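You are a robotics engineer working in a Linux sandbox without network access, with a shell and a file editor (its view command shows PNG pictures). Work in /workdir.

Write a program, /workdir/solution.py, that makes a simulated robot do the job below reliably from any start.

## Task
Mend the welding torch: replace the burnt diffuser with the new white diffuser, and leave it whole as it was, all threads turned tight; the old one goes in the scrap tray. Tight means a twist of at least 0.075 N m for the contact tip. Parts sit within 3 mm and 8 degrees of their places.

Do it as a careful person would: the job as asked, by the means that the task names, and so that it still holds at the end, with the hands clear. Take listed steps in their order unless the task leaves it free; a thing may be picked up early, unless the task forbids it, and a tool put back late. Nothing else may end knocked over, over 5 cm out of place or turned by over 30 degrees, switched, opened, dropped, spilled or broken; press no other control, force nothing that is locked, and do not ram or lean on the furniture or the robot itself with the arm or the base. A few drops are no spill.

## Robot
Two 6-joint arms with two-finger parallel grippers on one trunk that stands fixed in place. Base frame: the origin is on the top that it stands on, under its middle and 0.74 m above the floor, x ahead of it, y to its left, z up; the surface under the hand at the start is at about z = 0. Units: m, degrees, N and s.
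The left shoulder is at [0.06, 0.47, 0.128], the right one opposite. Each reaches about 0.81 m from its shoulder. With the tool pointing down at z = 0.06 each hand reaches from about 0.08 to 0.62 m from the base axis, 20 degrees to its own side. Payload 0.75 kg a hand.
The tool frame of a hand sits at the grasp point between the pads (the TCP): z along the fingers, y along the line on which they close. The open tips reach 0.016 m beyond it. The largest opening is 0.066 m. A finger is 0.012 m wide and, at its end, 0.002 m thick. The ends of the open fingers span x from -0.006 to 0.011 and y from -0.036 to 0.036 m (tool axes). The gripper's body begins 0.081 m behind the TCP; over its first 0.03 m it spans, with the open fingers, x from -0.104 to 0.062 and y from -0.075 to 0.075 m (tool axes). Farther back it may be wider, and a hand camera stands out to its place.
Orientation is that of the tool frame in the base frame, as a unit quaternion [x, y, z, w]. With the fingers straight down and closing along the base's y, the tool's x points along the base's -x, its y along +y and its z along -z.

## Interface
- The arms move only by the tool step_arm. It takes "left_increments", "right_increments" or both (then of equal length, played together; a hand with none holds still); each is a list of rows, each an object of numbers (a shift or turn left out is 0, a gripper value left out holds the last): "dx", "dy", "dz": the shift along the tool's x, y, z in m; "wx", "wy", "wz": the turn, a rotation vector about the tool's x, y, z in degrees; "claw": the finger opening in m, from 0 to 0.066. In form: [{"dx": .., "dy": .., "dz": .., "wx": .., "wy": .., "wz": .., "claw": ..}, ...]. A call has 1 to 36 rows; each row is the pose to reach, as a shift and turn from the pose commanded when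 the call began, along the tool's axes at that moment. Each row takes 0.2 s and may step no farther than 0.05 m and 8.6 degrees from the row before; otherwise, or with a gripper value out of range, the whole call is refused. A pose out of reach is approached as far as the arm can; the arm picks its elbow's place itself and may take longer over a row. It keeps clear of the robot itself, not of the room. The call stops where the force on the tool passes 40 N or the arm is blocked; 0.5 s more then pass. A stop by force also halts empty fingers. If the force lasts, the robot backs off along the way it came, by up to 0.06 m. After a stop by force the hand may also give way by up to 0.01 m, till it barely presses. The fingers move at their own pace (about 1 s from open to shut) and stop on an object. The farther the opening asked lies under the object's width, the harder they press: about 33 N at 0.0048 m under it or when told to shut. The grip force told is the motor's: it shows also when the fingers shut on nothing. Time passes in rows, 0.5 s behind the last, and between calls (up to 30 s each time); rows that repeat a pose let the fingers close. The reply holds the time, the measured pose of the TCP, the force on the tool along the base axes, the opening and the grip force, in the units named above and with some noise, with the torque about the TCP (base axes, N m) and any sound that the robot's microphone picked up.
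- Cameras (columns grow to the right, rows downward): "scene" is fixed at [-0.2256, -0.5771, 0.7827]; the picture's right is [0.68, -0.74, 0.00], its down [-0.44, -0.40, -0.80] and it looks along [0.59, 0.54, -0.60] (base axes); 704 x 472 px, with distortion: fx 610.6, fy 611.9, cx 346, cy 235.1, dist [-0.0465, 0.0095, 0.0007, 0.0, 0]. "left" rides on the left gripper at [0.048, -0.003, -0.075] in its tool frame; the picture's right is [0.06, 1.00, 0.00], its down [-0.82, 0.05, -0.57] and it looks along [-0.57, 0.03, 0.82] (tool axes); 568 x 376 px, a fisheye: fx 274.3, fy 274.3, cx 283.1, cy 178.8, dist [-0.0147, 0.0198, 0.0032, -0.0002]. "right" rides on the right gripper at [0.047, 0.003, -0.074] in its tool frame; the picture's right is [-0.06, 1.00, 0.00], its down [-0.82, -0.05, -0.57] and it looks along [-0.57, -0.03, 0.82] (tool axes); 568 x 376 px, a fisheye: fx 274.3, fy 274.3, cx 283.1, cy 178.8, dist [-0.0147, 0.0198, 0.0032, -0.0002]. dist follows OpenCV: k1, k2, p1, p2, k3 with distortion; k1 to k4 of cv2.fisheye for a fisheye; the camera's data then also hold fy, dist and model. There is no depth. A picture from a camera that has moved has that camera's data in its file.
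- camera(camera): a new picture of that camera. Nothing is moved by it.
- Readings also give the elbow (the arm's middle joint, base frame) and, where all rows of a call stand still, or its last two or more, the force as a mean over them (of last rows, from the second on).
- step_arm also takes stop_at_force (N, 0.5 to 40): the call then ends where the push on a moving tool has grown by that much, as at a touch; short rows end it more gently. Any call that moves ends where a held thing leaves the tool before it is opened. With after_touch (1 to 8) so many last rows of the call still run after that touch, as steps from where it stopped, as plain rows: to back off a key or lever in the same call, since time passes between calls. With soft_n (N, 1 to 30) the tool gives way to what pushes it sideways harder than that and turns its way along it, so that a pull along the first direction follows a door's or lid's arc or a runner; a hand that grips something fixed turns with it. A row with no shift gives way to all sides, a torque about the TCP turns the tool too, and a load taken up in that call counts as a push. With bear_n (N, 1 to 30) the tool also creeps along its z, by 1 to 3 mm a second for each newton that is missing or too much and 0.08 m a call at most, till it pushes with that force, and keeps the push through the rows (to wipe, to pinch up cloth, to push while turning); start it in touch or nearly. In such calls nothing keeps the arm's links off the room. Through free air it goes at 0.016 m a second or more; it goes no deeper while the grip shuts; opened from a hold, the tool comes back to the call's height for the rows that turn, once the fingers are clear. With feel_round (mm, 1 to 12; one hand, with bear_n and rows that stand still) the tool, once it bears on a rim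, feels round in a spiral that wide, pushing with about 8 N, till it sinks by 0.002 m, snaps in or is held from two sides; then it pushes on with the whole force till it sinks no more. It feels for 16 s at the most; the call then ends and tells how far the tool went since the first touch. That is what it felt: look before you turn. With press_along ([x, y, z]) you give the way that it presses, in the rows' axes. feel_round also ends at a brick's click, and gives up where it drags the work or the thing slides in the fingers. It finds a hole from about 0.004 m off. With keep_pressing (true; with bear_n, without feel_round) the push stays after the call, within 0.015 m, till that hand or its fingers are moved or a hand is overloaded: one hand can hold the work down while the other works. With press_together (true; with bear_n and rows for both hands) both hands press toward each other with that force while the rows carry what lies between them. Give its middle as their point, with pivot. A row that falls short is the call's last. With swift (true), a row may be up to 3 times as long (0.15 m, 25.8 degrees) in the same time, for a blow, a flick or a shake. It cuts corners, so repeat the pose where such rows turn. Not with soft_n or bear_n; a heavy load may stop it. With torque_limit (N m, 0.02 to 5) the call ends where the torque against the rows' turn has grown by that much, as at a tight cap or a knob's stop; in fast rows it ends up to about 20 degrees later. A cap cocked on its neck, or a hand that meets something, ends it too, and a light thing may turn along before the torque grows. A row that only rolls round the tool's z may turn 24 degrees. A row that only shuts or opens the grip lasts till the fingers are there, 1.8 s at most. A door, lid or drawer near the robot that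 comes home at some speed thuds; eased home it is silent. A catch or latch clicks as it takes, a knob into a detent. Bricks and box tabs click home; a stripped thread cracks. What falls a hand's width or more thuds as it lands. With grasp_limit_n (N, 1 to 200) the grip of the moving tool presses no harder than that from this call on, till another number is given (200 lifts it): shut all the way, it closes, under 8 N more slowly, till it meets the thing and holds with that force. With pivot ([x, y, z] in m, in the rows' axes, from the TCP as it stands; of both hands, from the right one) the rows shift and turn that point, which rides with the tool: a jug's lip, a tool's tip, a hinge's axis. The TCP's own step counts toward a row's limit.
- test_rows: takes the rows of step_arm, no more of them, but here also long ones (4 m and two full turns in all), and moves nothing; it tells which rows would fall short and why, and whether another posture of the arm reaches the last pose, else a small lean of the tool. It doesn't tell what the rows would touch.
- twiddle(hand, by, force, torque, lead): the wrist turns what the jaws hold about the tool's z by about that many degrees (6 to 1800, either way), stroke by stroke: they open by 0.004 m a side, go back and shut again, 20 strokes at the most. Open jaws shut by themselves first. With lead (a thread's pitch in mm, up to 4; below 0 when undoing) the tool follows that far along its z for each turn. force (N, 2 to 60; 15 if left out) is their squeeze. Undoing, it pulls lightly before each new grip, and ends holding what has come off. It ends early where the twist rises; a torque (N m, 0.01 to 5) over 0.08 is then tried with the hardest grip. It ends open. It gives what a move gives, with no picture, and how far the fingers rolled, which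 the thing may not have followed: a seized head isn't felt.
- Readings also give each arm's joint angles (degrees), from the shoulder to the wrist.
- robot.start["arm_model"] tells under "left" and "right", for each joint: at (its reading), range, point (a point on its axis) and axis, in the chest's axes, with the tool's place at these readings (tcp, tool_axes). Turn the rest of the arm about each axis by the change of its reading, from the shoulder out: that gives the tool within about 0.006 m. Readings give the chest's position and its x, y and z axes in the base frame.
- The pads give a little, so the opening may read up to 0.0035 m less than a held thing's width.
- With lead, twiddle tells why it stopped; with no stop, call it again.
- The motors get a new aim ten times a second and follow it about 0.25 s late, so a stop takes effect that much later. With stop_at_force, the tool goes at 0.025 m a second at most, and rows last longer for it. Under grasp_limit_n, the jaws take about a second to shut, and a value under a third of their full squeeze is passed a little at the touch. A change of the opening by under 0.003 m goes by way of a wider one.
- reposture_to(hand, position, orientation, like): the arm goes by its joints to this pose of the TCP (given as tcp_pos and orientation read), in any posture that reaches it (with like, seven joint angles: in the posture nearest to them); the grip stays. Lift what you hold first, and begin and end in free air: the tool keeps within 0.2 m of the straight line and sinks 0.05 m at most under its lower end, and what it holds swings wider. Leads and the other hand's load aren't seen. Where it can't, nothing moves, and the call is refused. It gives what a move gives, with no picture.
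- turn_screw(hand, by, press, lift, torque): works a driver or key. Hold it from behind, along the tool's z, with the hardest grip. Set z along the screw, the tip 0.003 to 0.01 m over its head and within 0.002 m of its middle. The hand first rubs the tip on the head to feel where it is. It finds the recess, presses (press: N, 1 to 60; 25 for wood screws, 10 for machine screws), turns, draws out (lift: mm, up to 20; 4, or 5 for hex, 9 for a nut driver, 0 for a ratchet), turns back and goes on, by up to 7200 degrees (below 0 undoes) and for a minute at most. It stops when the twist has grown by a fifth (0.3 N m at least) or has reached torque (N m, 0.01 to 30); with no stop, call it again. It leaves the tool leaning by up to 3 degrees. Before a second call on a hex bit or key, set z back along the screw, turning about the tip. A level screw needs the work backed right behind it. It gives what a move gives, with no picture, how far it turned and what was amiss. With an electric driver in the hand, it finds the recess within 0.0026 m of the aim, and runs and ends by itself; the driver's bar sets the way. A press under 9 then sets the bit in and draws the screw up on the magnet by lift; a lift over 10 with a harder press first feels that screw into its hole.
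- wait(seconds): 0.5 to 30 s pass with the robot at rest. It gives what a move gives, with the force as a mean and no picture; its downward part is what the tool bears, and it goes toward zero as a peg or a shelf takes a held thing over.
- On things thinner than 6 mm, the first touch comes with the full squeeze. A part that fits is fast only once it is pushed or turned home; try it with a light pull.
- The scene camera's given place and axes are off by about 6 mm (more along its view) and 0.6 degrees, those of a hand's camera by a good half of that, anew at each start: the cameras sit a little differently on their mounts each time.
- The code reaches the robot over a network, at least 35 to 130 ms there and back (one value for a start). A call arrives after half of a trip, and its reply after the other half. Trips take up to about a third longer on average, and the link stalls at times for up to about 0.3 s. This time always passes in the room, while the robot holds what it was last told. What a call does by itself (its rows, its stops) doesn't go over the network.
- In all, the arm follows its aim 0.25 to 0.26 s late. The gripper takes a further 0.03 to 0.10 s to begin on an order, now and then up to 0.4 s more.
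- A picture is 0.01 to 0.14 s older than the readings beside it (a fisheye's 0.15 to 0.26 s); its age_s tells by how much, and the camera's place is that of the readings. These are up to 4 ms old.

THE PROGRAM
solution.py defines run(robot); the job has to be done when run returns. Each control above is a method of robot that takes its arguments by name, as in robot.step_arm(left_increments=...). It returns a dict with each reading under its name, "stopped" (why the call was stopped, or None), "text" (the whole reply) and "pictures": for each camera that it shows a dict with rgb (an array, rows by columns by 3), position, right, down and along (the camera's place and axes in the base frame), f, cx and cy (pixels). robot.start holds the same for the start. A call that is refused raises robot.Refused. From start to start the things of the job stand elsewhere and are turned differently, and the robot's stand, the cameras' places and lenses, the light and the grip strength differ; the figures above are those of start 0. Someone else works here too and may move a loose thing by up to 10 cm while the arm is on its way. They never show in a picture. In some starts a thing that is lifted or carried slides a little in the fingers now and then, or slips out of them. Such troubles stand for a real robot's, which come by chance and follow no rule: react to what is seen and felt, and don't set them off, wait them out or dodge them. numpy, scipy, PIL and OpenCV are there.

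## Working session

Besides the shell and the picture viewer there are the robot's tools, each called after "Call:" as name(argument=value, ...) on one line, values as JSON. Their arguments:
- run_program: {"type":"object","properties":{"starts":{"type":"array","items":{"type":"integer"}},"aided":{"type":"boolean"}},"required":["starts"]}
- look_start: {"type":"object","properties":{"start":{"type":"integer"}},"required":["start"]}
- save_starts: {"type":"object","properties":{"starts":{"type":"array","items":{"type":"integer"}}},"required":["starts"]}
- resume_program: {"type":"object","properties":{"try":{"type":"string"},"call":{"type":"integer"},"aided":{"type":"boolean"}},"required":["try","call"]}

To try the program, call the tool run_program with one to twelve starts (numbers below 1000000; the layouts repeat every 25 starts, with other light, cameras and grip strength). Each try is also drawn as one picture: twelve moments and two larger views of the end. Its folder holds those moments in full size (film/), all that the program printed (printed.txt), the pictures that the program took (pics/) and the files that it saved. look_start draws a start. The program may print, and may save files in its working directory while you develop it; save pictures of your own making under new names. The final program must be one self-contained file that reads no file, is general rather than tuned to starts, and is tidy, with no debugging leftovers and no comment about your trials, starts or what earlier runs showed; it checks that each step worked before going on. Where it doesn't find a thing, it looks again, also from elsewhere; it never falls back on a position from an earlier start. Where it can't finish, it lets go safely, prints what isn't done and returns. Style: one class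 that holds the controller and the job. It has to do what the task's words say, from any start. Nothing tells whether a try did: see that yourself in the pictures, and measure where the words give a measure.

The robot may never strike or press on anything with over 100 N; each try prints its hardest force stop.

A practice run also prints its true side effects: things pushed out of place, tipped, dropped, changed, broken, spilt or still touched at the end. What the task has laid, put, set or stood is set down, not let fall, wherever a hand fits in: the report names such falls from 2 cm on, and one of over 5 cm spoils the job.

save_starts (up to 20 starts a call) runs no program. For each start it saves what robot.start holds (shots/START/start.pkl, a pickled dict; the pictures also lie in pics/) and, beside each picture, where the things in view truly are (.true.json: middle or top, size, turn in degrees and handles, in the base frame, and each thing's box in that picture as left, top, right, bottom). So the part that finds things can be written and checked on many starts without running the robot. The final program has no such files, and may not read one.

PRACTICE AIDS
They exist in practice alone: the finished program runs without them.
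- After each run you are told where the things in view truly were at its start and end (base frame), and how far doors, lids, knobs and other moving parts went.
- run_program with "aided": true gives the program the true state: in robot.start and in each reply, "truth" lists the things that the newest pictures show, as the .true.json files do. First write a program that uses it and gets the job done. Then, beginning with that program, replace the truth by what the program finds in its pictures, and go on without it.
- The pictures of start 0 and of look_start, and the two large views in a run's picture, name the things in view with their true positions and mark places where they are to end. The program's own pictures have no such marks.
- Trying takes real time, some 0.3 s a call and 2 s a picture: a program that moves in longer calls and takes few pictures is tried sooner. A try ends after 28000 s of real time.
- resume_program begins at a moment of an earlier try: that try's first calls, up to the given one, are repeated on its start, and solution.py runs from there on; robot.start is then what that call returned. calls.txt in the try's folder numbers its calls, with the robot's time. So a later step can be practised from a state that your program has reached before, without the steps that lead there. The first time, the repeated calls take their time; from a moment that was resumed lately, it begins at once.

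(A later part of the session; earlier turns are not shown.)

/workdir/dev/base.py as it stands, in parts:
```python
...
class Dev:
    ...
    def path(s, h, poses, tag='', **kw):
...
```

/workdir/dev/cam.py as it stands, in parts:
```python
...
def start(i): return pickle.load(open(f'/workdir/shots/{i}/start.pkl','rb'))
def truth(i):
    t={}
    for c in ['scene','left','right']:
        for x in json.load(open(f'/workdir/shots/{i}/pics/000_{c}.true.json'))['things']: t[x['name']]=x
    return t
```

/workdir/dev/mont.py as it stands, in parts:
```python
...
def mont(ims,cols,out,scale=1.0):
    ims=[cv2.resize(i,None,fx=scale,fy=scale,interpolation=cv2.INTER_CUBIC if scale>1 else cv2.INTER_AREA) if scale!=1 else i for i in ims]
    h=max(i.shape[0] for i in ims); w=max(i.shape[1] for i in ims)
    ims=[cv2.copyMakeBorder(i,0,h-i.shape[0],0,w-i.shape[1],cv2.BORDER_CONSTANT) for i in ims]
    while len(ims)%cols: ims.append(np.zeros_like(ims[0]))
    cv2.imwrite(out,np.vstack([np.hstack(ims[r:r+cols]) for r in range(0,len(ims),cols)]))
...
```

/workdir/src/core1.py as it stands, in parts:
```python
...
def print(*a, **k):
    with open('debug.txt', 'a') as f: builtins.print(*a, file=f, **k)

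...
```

View /workdir/v/a.png

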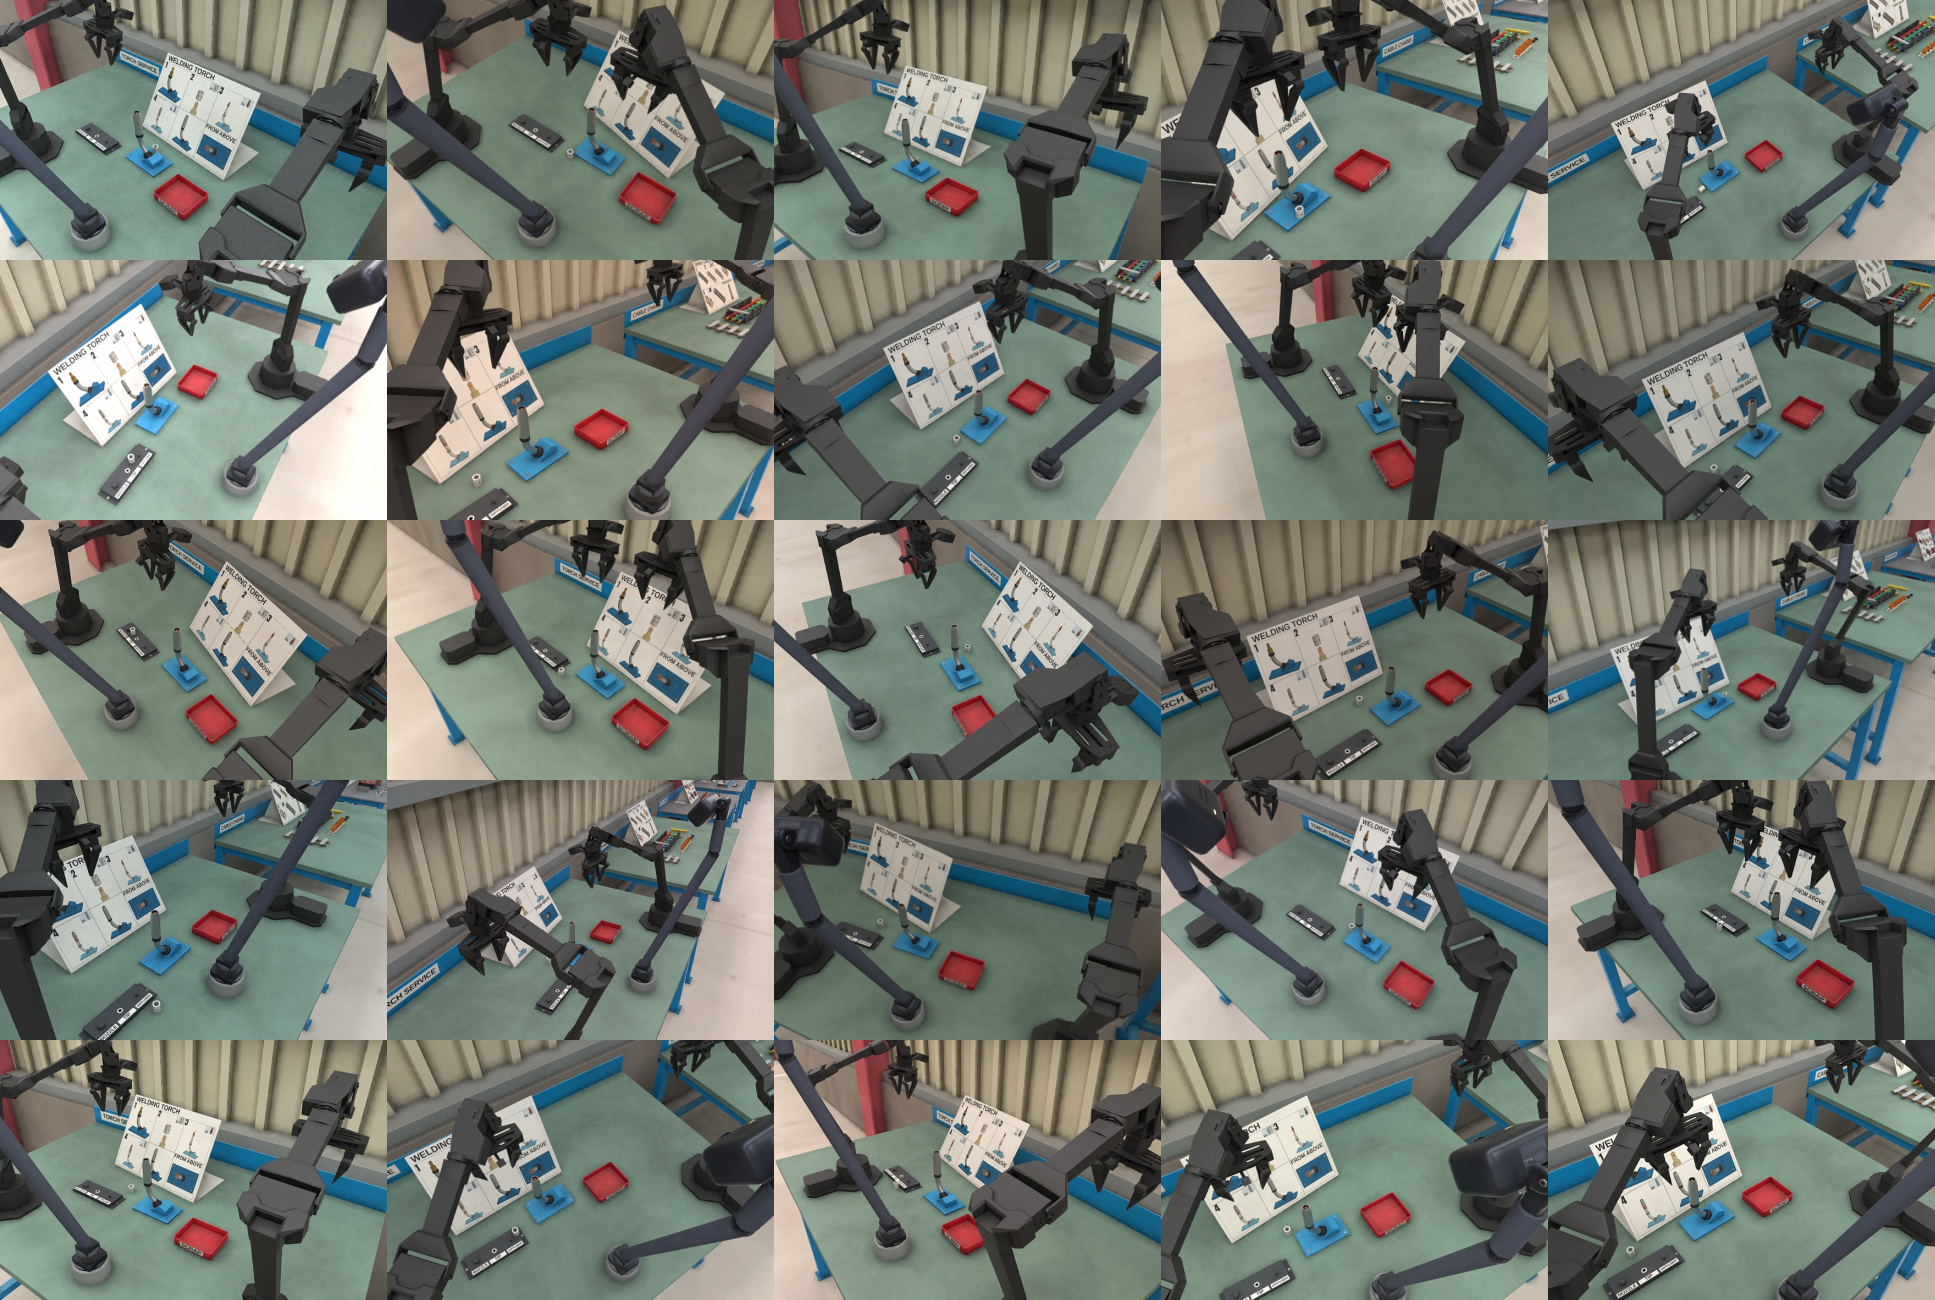

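View /workdir/v/b.png

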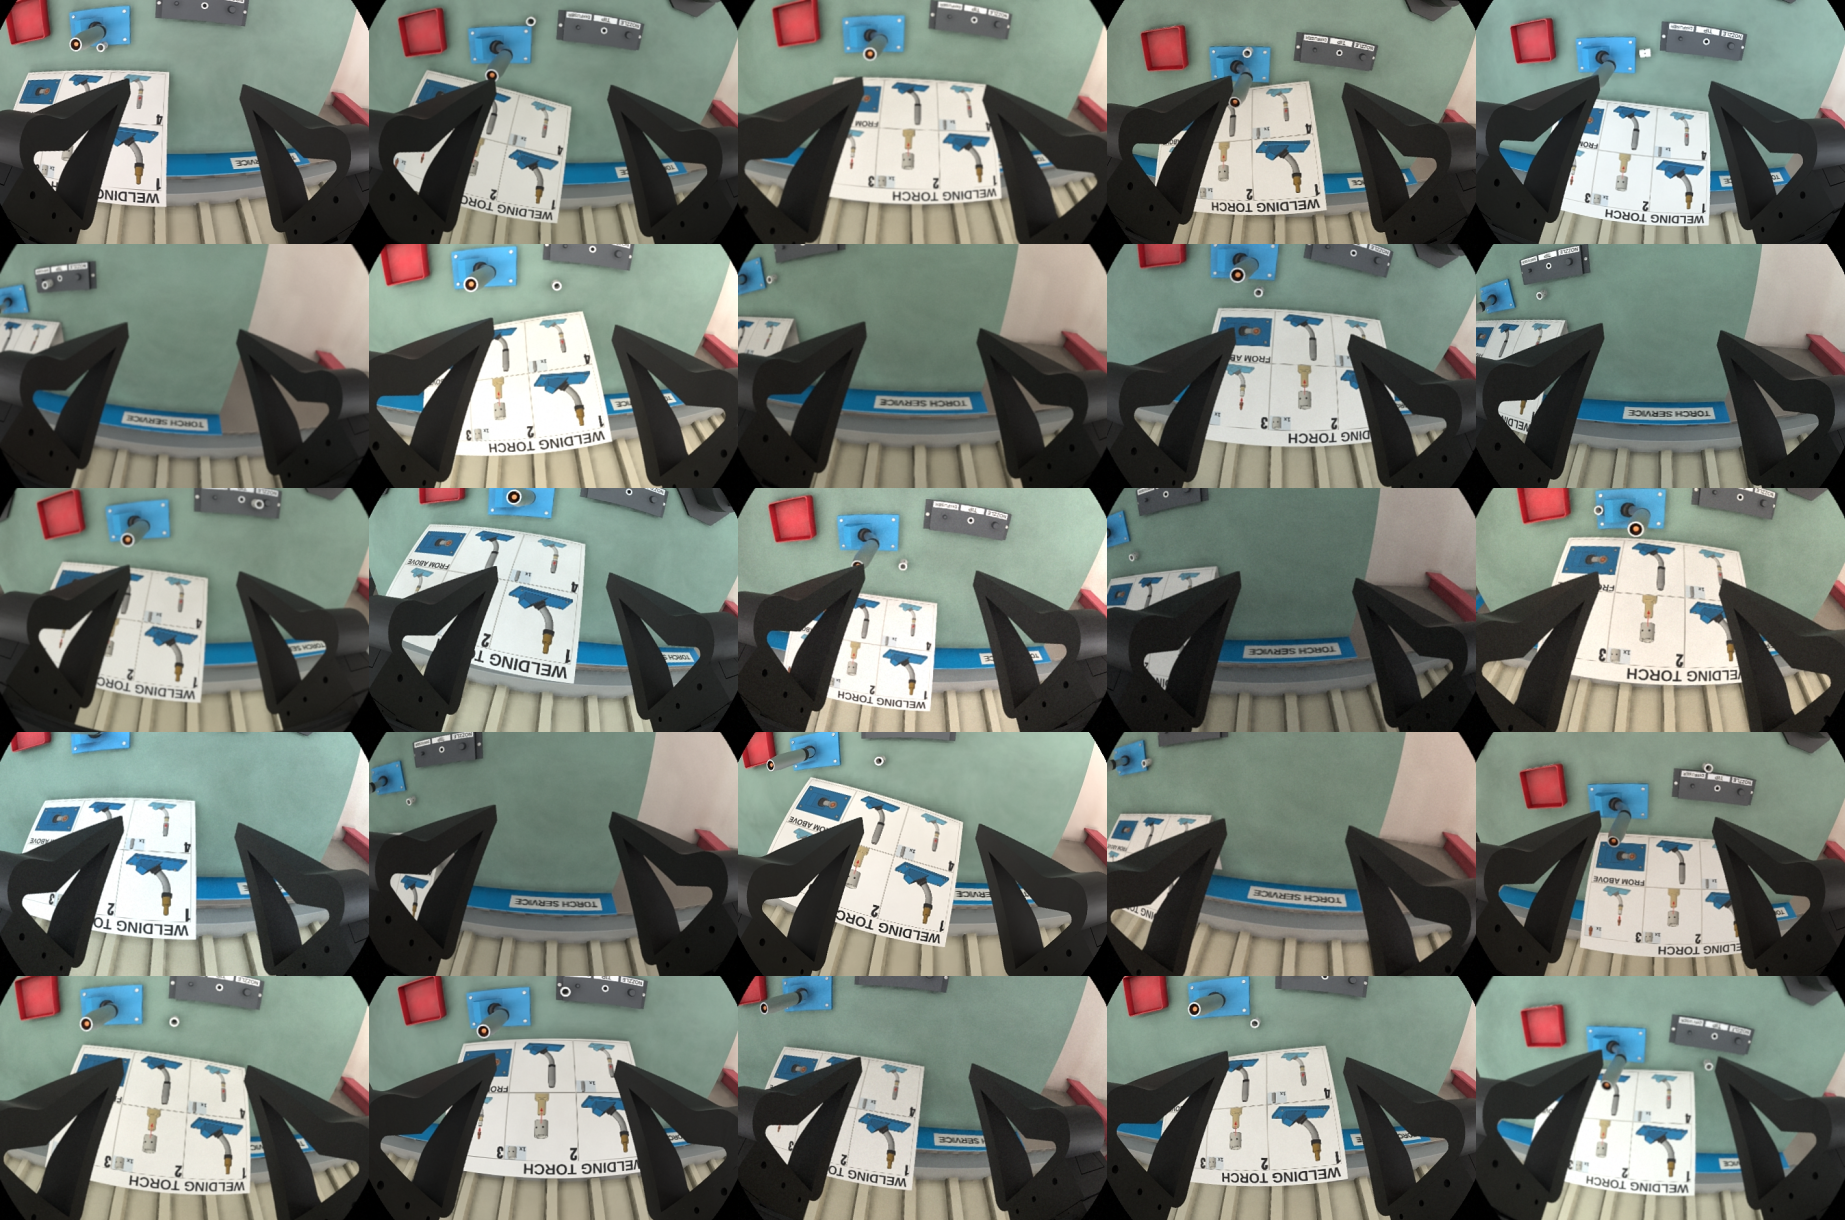

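```bash
cd /workdir; cat > /tmp/m.py <<'E'
import sys; sys.path.insert(0,'/workdir/dev')
from cam import *; from mont import mont
s=start(0); print(s.keys()); print(s['arm_model']['left']); print(s['text'][:1500])
for i in range(25):
    t=truth(i); print(i,t.get('white diffuser'))
print(truth(4))
L=pickle.load(open('runs/010_start20/log.pkl','rb')); print(L[-1]['now']['text']); print(L[-1]['truth']); print([(k,e['tag'],e['hand']) for k,e in enumerate(L)])
E
python3 /tmp/m.py; tail -5 runs/010_start20/calls.txt | cut -c1-300; ls runs/010_start20
```

```text
dict_keys(['stopped', 'text', 'time_s', 'left_tcp_pos', 'left_orientation', 'left_wrist_force', 'left_wrist_torque', 'left_grip_width', 'left_gripper_force', 'left_joint angles', 'left_elbow', 'right_tcp_pos', 'right_orientation', 'right_wrist_force', 'right_wrist_torque', 'right_grip_width', 'right_gripper_force', 'right_joint angles', 'right_elbow', 'chest position', 'chest axes', 'pictures', 'arm_model'])
{'at': [36.96, -5.05, 0.0, 74.68, -0.05, 110.97, 36.87], 'range': [[-175.0, 175.0], [-104.0, 70.0], [0.0, 0.0], [2.0, 178.0], [-175.0, 175.0], [-105.0, 126.0], [-175.0, 175.0]], 'point': [[0.06, 0.47, -0.048], [0.06, 0.47, 0.0], [0.06, 0.47, 0.0], [0.0863, 0.4502, 0.3041], [0.2361, 0.3375, 0.3738], [0.311, 0.2811, 0.4086], [0.3102, 0.2819, 0.3038]], 'axis': [[0.0, 0.0, -1.0], [0.6013, 0.7991, 0.0], [0.0, 0.0, 0.0], [0.6013, 0.7991, 0.0], [-0.7491, 0.5636, -0.3482], [0.601, 0.7992, 0.0008], [0.0078, -0.0069, 0.9999]], 'slides': [False, False, False, False, False, False, False], 'tcp': [0.3095, 0.2825, 0.2088], 'tool_axes': [[-1.0, 0.0005, 0.007], [0.0006, 1.0, 0.0069], [-0.007, 0.0069, -1.0]]}
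time_s: 0.0
left_tcp_pos: [0.3096, 0.2824, 0.3366]
left_orientation: [0.0, 1.0, 0.004, -0.003]
left_wrist_force: [-0.4, -0.7, 0.1]
left_wrist_torque: [-0.01, -0.01, 0.0]
left_grip_width: 0.0659
left_gripper_force: 0.1
left_joint angles: [37.0, -5.1, 0.0, 74.7, -0.1, 111.0, 36.9]
left_elbow: [0.086, 0.4499, 0.4319]
right_tcp_pos: [0.3006, -0.47, 0.3257]
right_orientation: [0.002, 1.0, 0.001, -0.004]
right_wrist_force: [0.2, -0.9, -0.6]
right_wrist_torque: [0.01, 0.03, 0.01]
right_grip_width: 0.0659
right_gripper_force: 0.1
right_joint angles: [0.0, -19.2, 0.0, 90.8, 0.1, 108.9, 0.1]
right_elbow: [0.018, -0.47, 0.4312]
chest position: [-0.0, 0.0001, 0.128]
chest axes: [[1.0, 0.0, 0.0], [0.0, 1.0, 0.0], [0.0, 0.0, 1.0]]
0 {'name': 'white diffuser', 'centre': [0.354, 0.126, 0.02], 'size': [0.02, 0.02, 0.024], 'yaw': -41.0, 'tilt': 0, 'foot_top_z': [0.008, 0.032], 'box': [564, 120, 579, 135]}
1 {'name': 'white diffuser', 'centre': [0.253, 0.089, 0.012], 'size': [0.02, 0.02, 0.024], 'yaw': -171.0, 'tilt': 0, 'foot_top_z': [0.0, 0.024], 'box': [394, 20, 415, 36]}
2 {'name': 'white diffuser', 'centre': [0.335, 0.137, 0.02], 'size': [0.02, 0.02, 0.024], 'yaw': 96.0, 'tilt': 0, 'foot_top_z': [0.008, 0.032], 'box': [586, 92, 595, 105]}
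3 {'name': 'white diffuser', 'centre': [0.325, 0.04, 0.02], 'size': [0.02, 0.02, 0.024], 'yaw': -46.0, 'tilt': 0, 'foot_top_z': [0.008, 0.032], 'box': [359, 79, 376, 96]}
4 {'name': 'white diffuser', 'centre': [0.352, 0.163, 0.009], 'size': [0.02, 0.02, 0.024], 'yaw': -169.0, 'tilt': 90, 'foot_top_z': [-0.004, 0.022], 'box': [561, 89, 575, 104]}
5 {'name': 'white diffuser', 'centre': [0.32, 0.115, 0.026], 'size': [0.02, 0.02, 0.024], 'yaw': -70.0, 'tilt': 0, 'foot_top_z': [0.014, 0.038], 'box': [481, 71, 500, 89]}
6 {'name': 'white diffuser', 'centre': [0.35, 0.229, 0.012], 'size': [0.02, 0.02, 0.024], 'yaw': -147.0, 'tilt': 0, 'foot_top_z': [0.0, 0.024], 'box': [576, 93, 590, 108]}
7 {'name': 'white diffuser', 'centre': [0.283, 0.08, 0.012], 'size': [0.02, 0.02, 0.024], 'yaw': 94.0, 'tilt': 0, 'foot_top_z': [0.0, 0.024]}
8 {'name': 'white diffuser', 'centre': [0.332, 0.058, 0.012], 'size': [0.02, 0.02, 0.024], 'yaw': 23.0, 'tilt': 0, 'foot_top_z': [0.0, 0.024], 'box': [385, 81, 403, 98]}
9 {'name': 'white diffuser', 'centre': [0.33, 0.161, 0.012], 'size': [0.02, 0.02, 0.024], 'yaw': -126.0, 'tilt': 0, 'foot_top_z': [0.0, 0.024], 'box': [444, 87, 463, 104]}
10 {'name': 'white diffuser', 'centre': [0.215, 0.283, 0.026], 'size': [0.02, 0.02, 0.024], 'yaw': 80.0, 'tilt': 0, 'foot_top_z': [0.014, 0.038]}
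11 {'name': 'white diffuser', 'centre': [0.132, 0.126, 0.012], 'size': [0.02, 0.02, 0.024], 'yaw': -156.0, 'tilt': 0, 'foot_top_z': [0.0, 0.024], 'box': [413, -41, 438, -19]}
12 {'name': 'white diffuser', 'centre': [0.438, 0.155, 0.012], 'size': [0.02, 0.02, 0.024], 'yaw': -164.0, 'tilt': 0, 'foot_top_z': [0.0, 0.024], 'box': [567, 121, 581, 136]}
13 {'name': 'white diffuser', 'centre': [0.349, 0.047, 0.012], 'size': [0.02, 0.02, 0.024], 'yaw': -129.0, 'tilt': 0, 'foot_top_z': [0.0, 0.024], 'box': [402, 95, 419, 113]}
14 {'name': 'white diffuser', 'centre': [0.257, 0.003, 0.02], 'size': [0.02, 0.02, 0.024], 'yaw': 95.0, 'tilt': 0, 'foot_top_z': [0.008, 0.032], 'box': [542, 30, 564, 53]}
15 {'name': 'white diffuser', 'centre': [0.096, 0.183, 0.012], 'size': [0.02, 0.02, 0.024], 'yaw': 60.0, 'tilt': 0, 'foot_top_z': [0.0, 0.024]}
16 {'name': 'white diffuser', 'centre': [0.386, 0.059, 0.012], 'size': [0.02, 0.02, 0.024], 'yaw': 9.0, 'tilt': 0, 'foot_top_z': [0.0, 0.024], 'box': [400, 107, 416, 123]}
17 {'name': 'white diffuser', 'centre': [0.297, 0.293, 0.012], 'size': [0.02, 0.02, 0.024], 'yaw': 52.0, 'tilt': 0, 'foot_top_z': [0.0, 0.024]}
18 {'name': 'white diffuser', 'centre': [0.281, 0.05, 0.012], 'size': [0.02, 0.02, 0.024], 'yaw': 22.0, 'tilt': 0, 'foot_top_z': [0.0, 0.024]}
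19 {'name': 'white diffuser', 'centre': [0.264, 0.22, 0.012], 'size': [0.02, 0.02, 0.024], 'yaw': -4.0, 'tilt': 0, 'foot_top_z': [0.0, 0.024], 'box': [461, 29, 482, 46]}
20 {'name': 'white diffuser', 'centre': [0.344, 0.162, 0.012], 'size': [0.02, 0.02, 0.024], 'yaw': -3.0, 'tilt': 0, 'foot_top_z': [0.0, 0.024], 'box': [560, 79, 576, 94]}
21 {'name': 'white diffuser', 'centre': [0.273, 0.214, 0.026], 'size': [0.02, 0.02, 0.024], 'yaw': 166.0, 'tilt': 0, 'foot_top_z': [0.014, 0.038]}
22 {'name': 'white diffuser', 'centre': [0.165, 0.305, 0.012], 'size': [0.02, 0.02, 0.024], 'yaw': -153.0, 'tilt': 0, 'foot_top_z': [0.0, 0.024]}
23 {'name': 'white diffuser', 'centre': [0.322, 0.154, 0.012], 'size': [0.02, 0.02, 0.024], 'yaw': 158.0, 'tilt': 0, 'foot_top_z': [0.0, 0.024], 'box': [566, 101, 581, 117]}
24 {'name': 'white diffuser', 'centre': [0.387, 0.251, 0.012], 'size': [0.02, 0.02, 0.024], 'yaw': -161.0, 'tilt': 0, 'foot_top_z': [0.0, 0.024]}
{'white diffuser': {'name': 'white diffuser', 'centre': [0.352, 0.163, 0.009], 'size': [0.02, 0.02, 0.024], 'yaw': -169.0, 'tilt': 90, 'foot_top_z': [-0.004, 0.022], 'box': [561, 89, 575, 104]}, 'gas nozzle': {'name': 'gas nozzle', 'centre': [0.36, 0.1, 0.145], 'size': [0.027, 0.027, 0.084], 'yaw': -90.0, 'tilt': 0, 'foot_top_z': [0.103, 0.187], 'box': [581, 107, 598, 132]}, 'torch scrap': {'name': 'torch scrap', 'top': [0.31, -0.14, 0.004], 'size': [0.124, 0.104], 'yaw': -90.0}, 'torch leaflet': {'name': 'torch leaflet', 'centre': [0.587, 0.128, 0.133], 'size': [0.42, 0.193, 0.265], 'yaw': -94.0, 'tilt': 0, 'foot_top_z': [0.0, 0.265], 'box': [449, 144, 582, 307]}}
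time_s: 162.4
left_tcp_pos: [0.3138, 0.0479, 0.2203]
left_orientation: [0.507, 0.862, -0.011, 0.011]
left_wrist_force: [-0.6, 1.2, -5.2]
left_wrist_torque: [-0.09, -0.01, -0.01]
left_grip_width: 0.0141
left_gripper_force: 32.8
left_joint angles: [58.8, 27.5, 0.0, 52.2, 0.6, 98.6, -2.1]
left_elbow: [0.1591, 0.3059, 0.3662]
right_tcp_pos: [0.262, -0.1505, 0.2046]
right_orientation: [-0.582, 0.794, 0.09, 0.152]
right_wrist_force: [2.7, 4.7, 1.1]
right_wrist_torque: [-0.18, 0.06, 0.02]
right_grip_width: 0.0175
right_gripper_force: 32.4
right_joint angles: [55.7, -8.8, 0.0, 106.9, 4.3, 62.1, -18.1]
right_elbow: [0.067, -0.46, 0.4339]
left joints allow a turn about the tool's z of: [170.0, -170.0]
chest position: [0.0001, 0.0001, 0.1278]
chest axes: [[1.0, 0.0, 0.0], [0.0, 1.0, 0.0], [0.0, 0.0, 1.0]]
[{'name': 'white diffuser', 'centre': [0.344, 0.162, 0.012], 'size': [0.02, 0.02, 0.024], 'yaw': -3.0, 'tilt': 0, 'foot_top_z': [0.0, 0.024]}, {'name': 'contact tip', 'centre': [0.314, 0.049, 0.206], 'size': [0.015, 0.018, 0.045], 'yaw': 30.0, 'tilt': 1, 'foot_top_z': [0.183, 0.228]}, {'name': 'gas nozzle', 'centre': [0.259, 0.312, 0.056], 'size': [0.027, 0.027, 0.084], 'yaw': -90.0, 'tilt': 0, 'foot_top_z': [0.014, 0.098]}, {'name': 'burnt diffuser', 'centre': [0.259, -0.149, 0.199], 'size': [0.02, 0.02, 0.024], 'yaw': -89.0, 'tilt': 1, 'foot_top_z': [0.187, 0.212]}, {'name': 'torch scrap', 'top': [0.26, -0.19, 0.004], 'size': [0.124, 0.104], 'yaw': -90.0}, {'name': 'scrap tray', 'centre': [0.26, -0.19, 0.015], 'size': [0.13, 0.11, 0.03], 'yaw': -90.0, 'tilt': 0, 'foot_top_z': [0.0, 0.03]}, {'name': 'torch leaflet', 'centre': [0.522, 0.129, 0.133], 'size': [0.42, 0.193, 0.265], 'yaw': -96.0, 'tilt': 0, 'foot_top_z': [0.0, 0.265]}]
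[(0, 'fingers', 'left'), (1, 'fingers', 'right'), (2, '', 'right'), (3, '', 'right'), (4, '', 'left'), (5, '', 'left'), (6, '', 'left'), (7, 'nozzle lifted', 'left'), (8, 'over peg', 'left'), (9, 'parked', 'left'), (10, 'over tip', 'left'), (11, 'rolled', 'left'), (12, 'at tip', 'left'), (13, '', 'left'), (14, '', 'left'), (15, '', 'left'), (16, '', 'left'), (17, '', 'left'), (18, '', 'left'), (19, '', 'left'), (20, '', 'left'), (21, '', 'left'), (22, '', 'left'), (23, '', 'left'), (24, '', 'left'), (25, 'tip lifted', 'left'), (26, 'tip lifted', 'left'), (27, 'side', 'right'), (28, 'side', 'right'), (29, 'top', 'right'), (30, 'top', 'right'), (31, 'at diffuser', 'right'), (32, 'diffuser lifted', 'right'), (33, 'bare', 'left')]
147 159.8 s step_arm
148 160.8 s step_arm
149 161.6 s step_arm
150 162.4 s step_arm
151 162.5 s camera
calls.txt
debug.txt
film
film.png
log.pkl
pics
printed.txt
solution.py
state_b.pkl
state_c.pkl
state_d.pkl
```

```bash
cd /workdir; cat > /tmp/m.py <<'E'
import sys; sys.path.insert(0,'/workdir/dev')
from cam import *; from mont import mont
ims=[]
im=start(6)['pictures']['left']['rgb'][::-1,::-1,::-1]; ims.append(cv2.resize(im[40:270,180:410].copy(),None,fx=3.5,fy=3.5,interpolation=cv2.INTER_CUBIC))
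im=start(4)['pictures']['left']['rgb'][...,::-1]; ims.append(cv2.resize(im[60:106,240:286].copy(),None,fx=17,fy=17,interpolation=cv2.INTER_CUBIC))
L=pickle.load(open('runs/010_start20/log.pkl','rb'))
for k in (27,32):
    im=L[k]['pic']['rgb'][::-1,::-1,::-1]; ims.append(cv2.resize(im[130:360,170:400].copy(),None,fx=3.5,fy=3.5,interpolation=cv2.INTER_CUBIC))
mont(ims,2,'v/a.png')
E
python3 /tmp/m.py
```

```text
(no output)
```

View /workdir/v/a.png

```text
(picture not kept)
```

```bash
cd /workdir; ls -la src
```

```text
total 76
drwxr-xr-x 2 agent agent  4096 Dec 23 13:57 .
drwxr-xr-x 9 agent agent  4096 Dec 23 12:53 ..
-rw-r--r-- 1 agent agent  8288 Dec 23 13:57 a_head.py
-rw-r--r-- 1 agent agent 11508 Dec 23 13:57 b_arm.py
-rw-r--r-- 1 agent agent  9678 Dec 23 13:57 c_vision.py
-rw-r--r-- 1 agent agent 14536 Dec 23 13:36 core0.py
-rw-r--r-- 1 agent agent  4953 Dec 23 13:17 core1.py
-rw-r--r-- 1 agent agent  5887 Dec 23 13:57 d_plan.py
```

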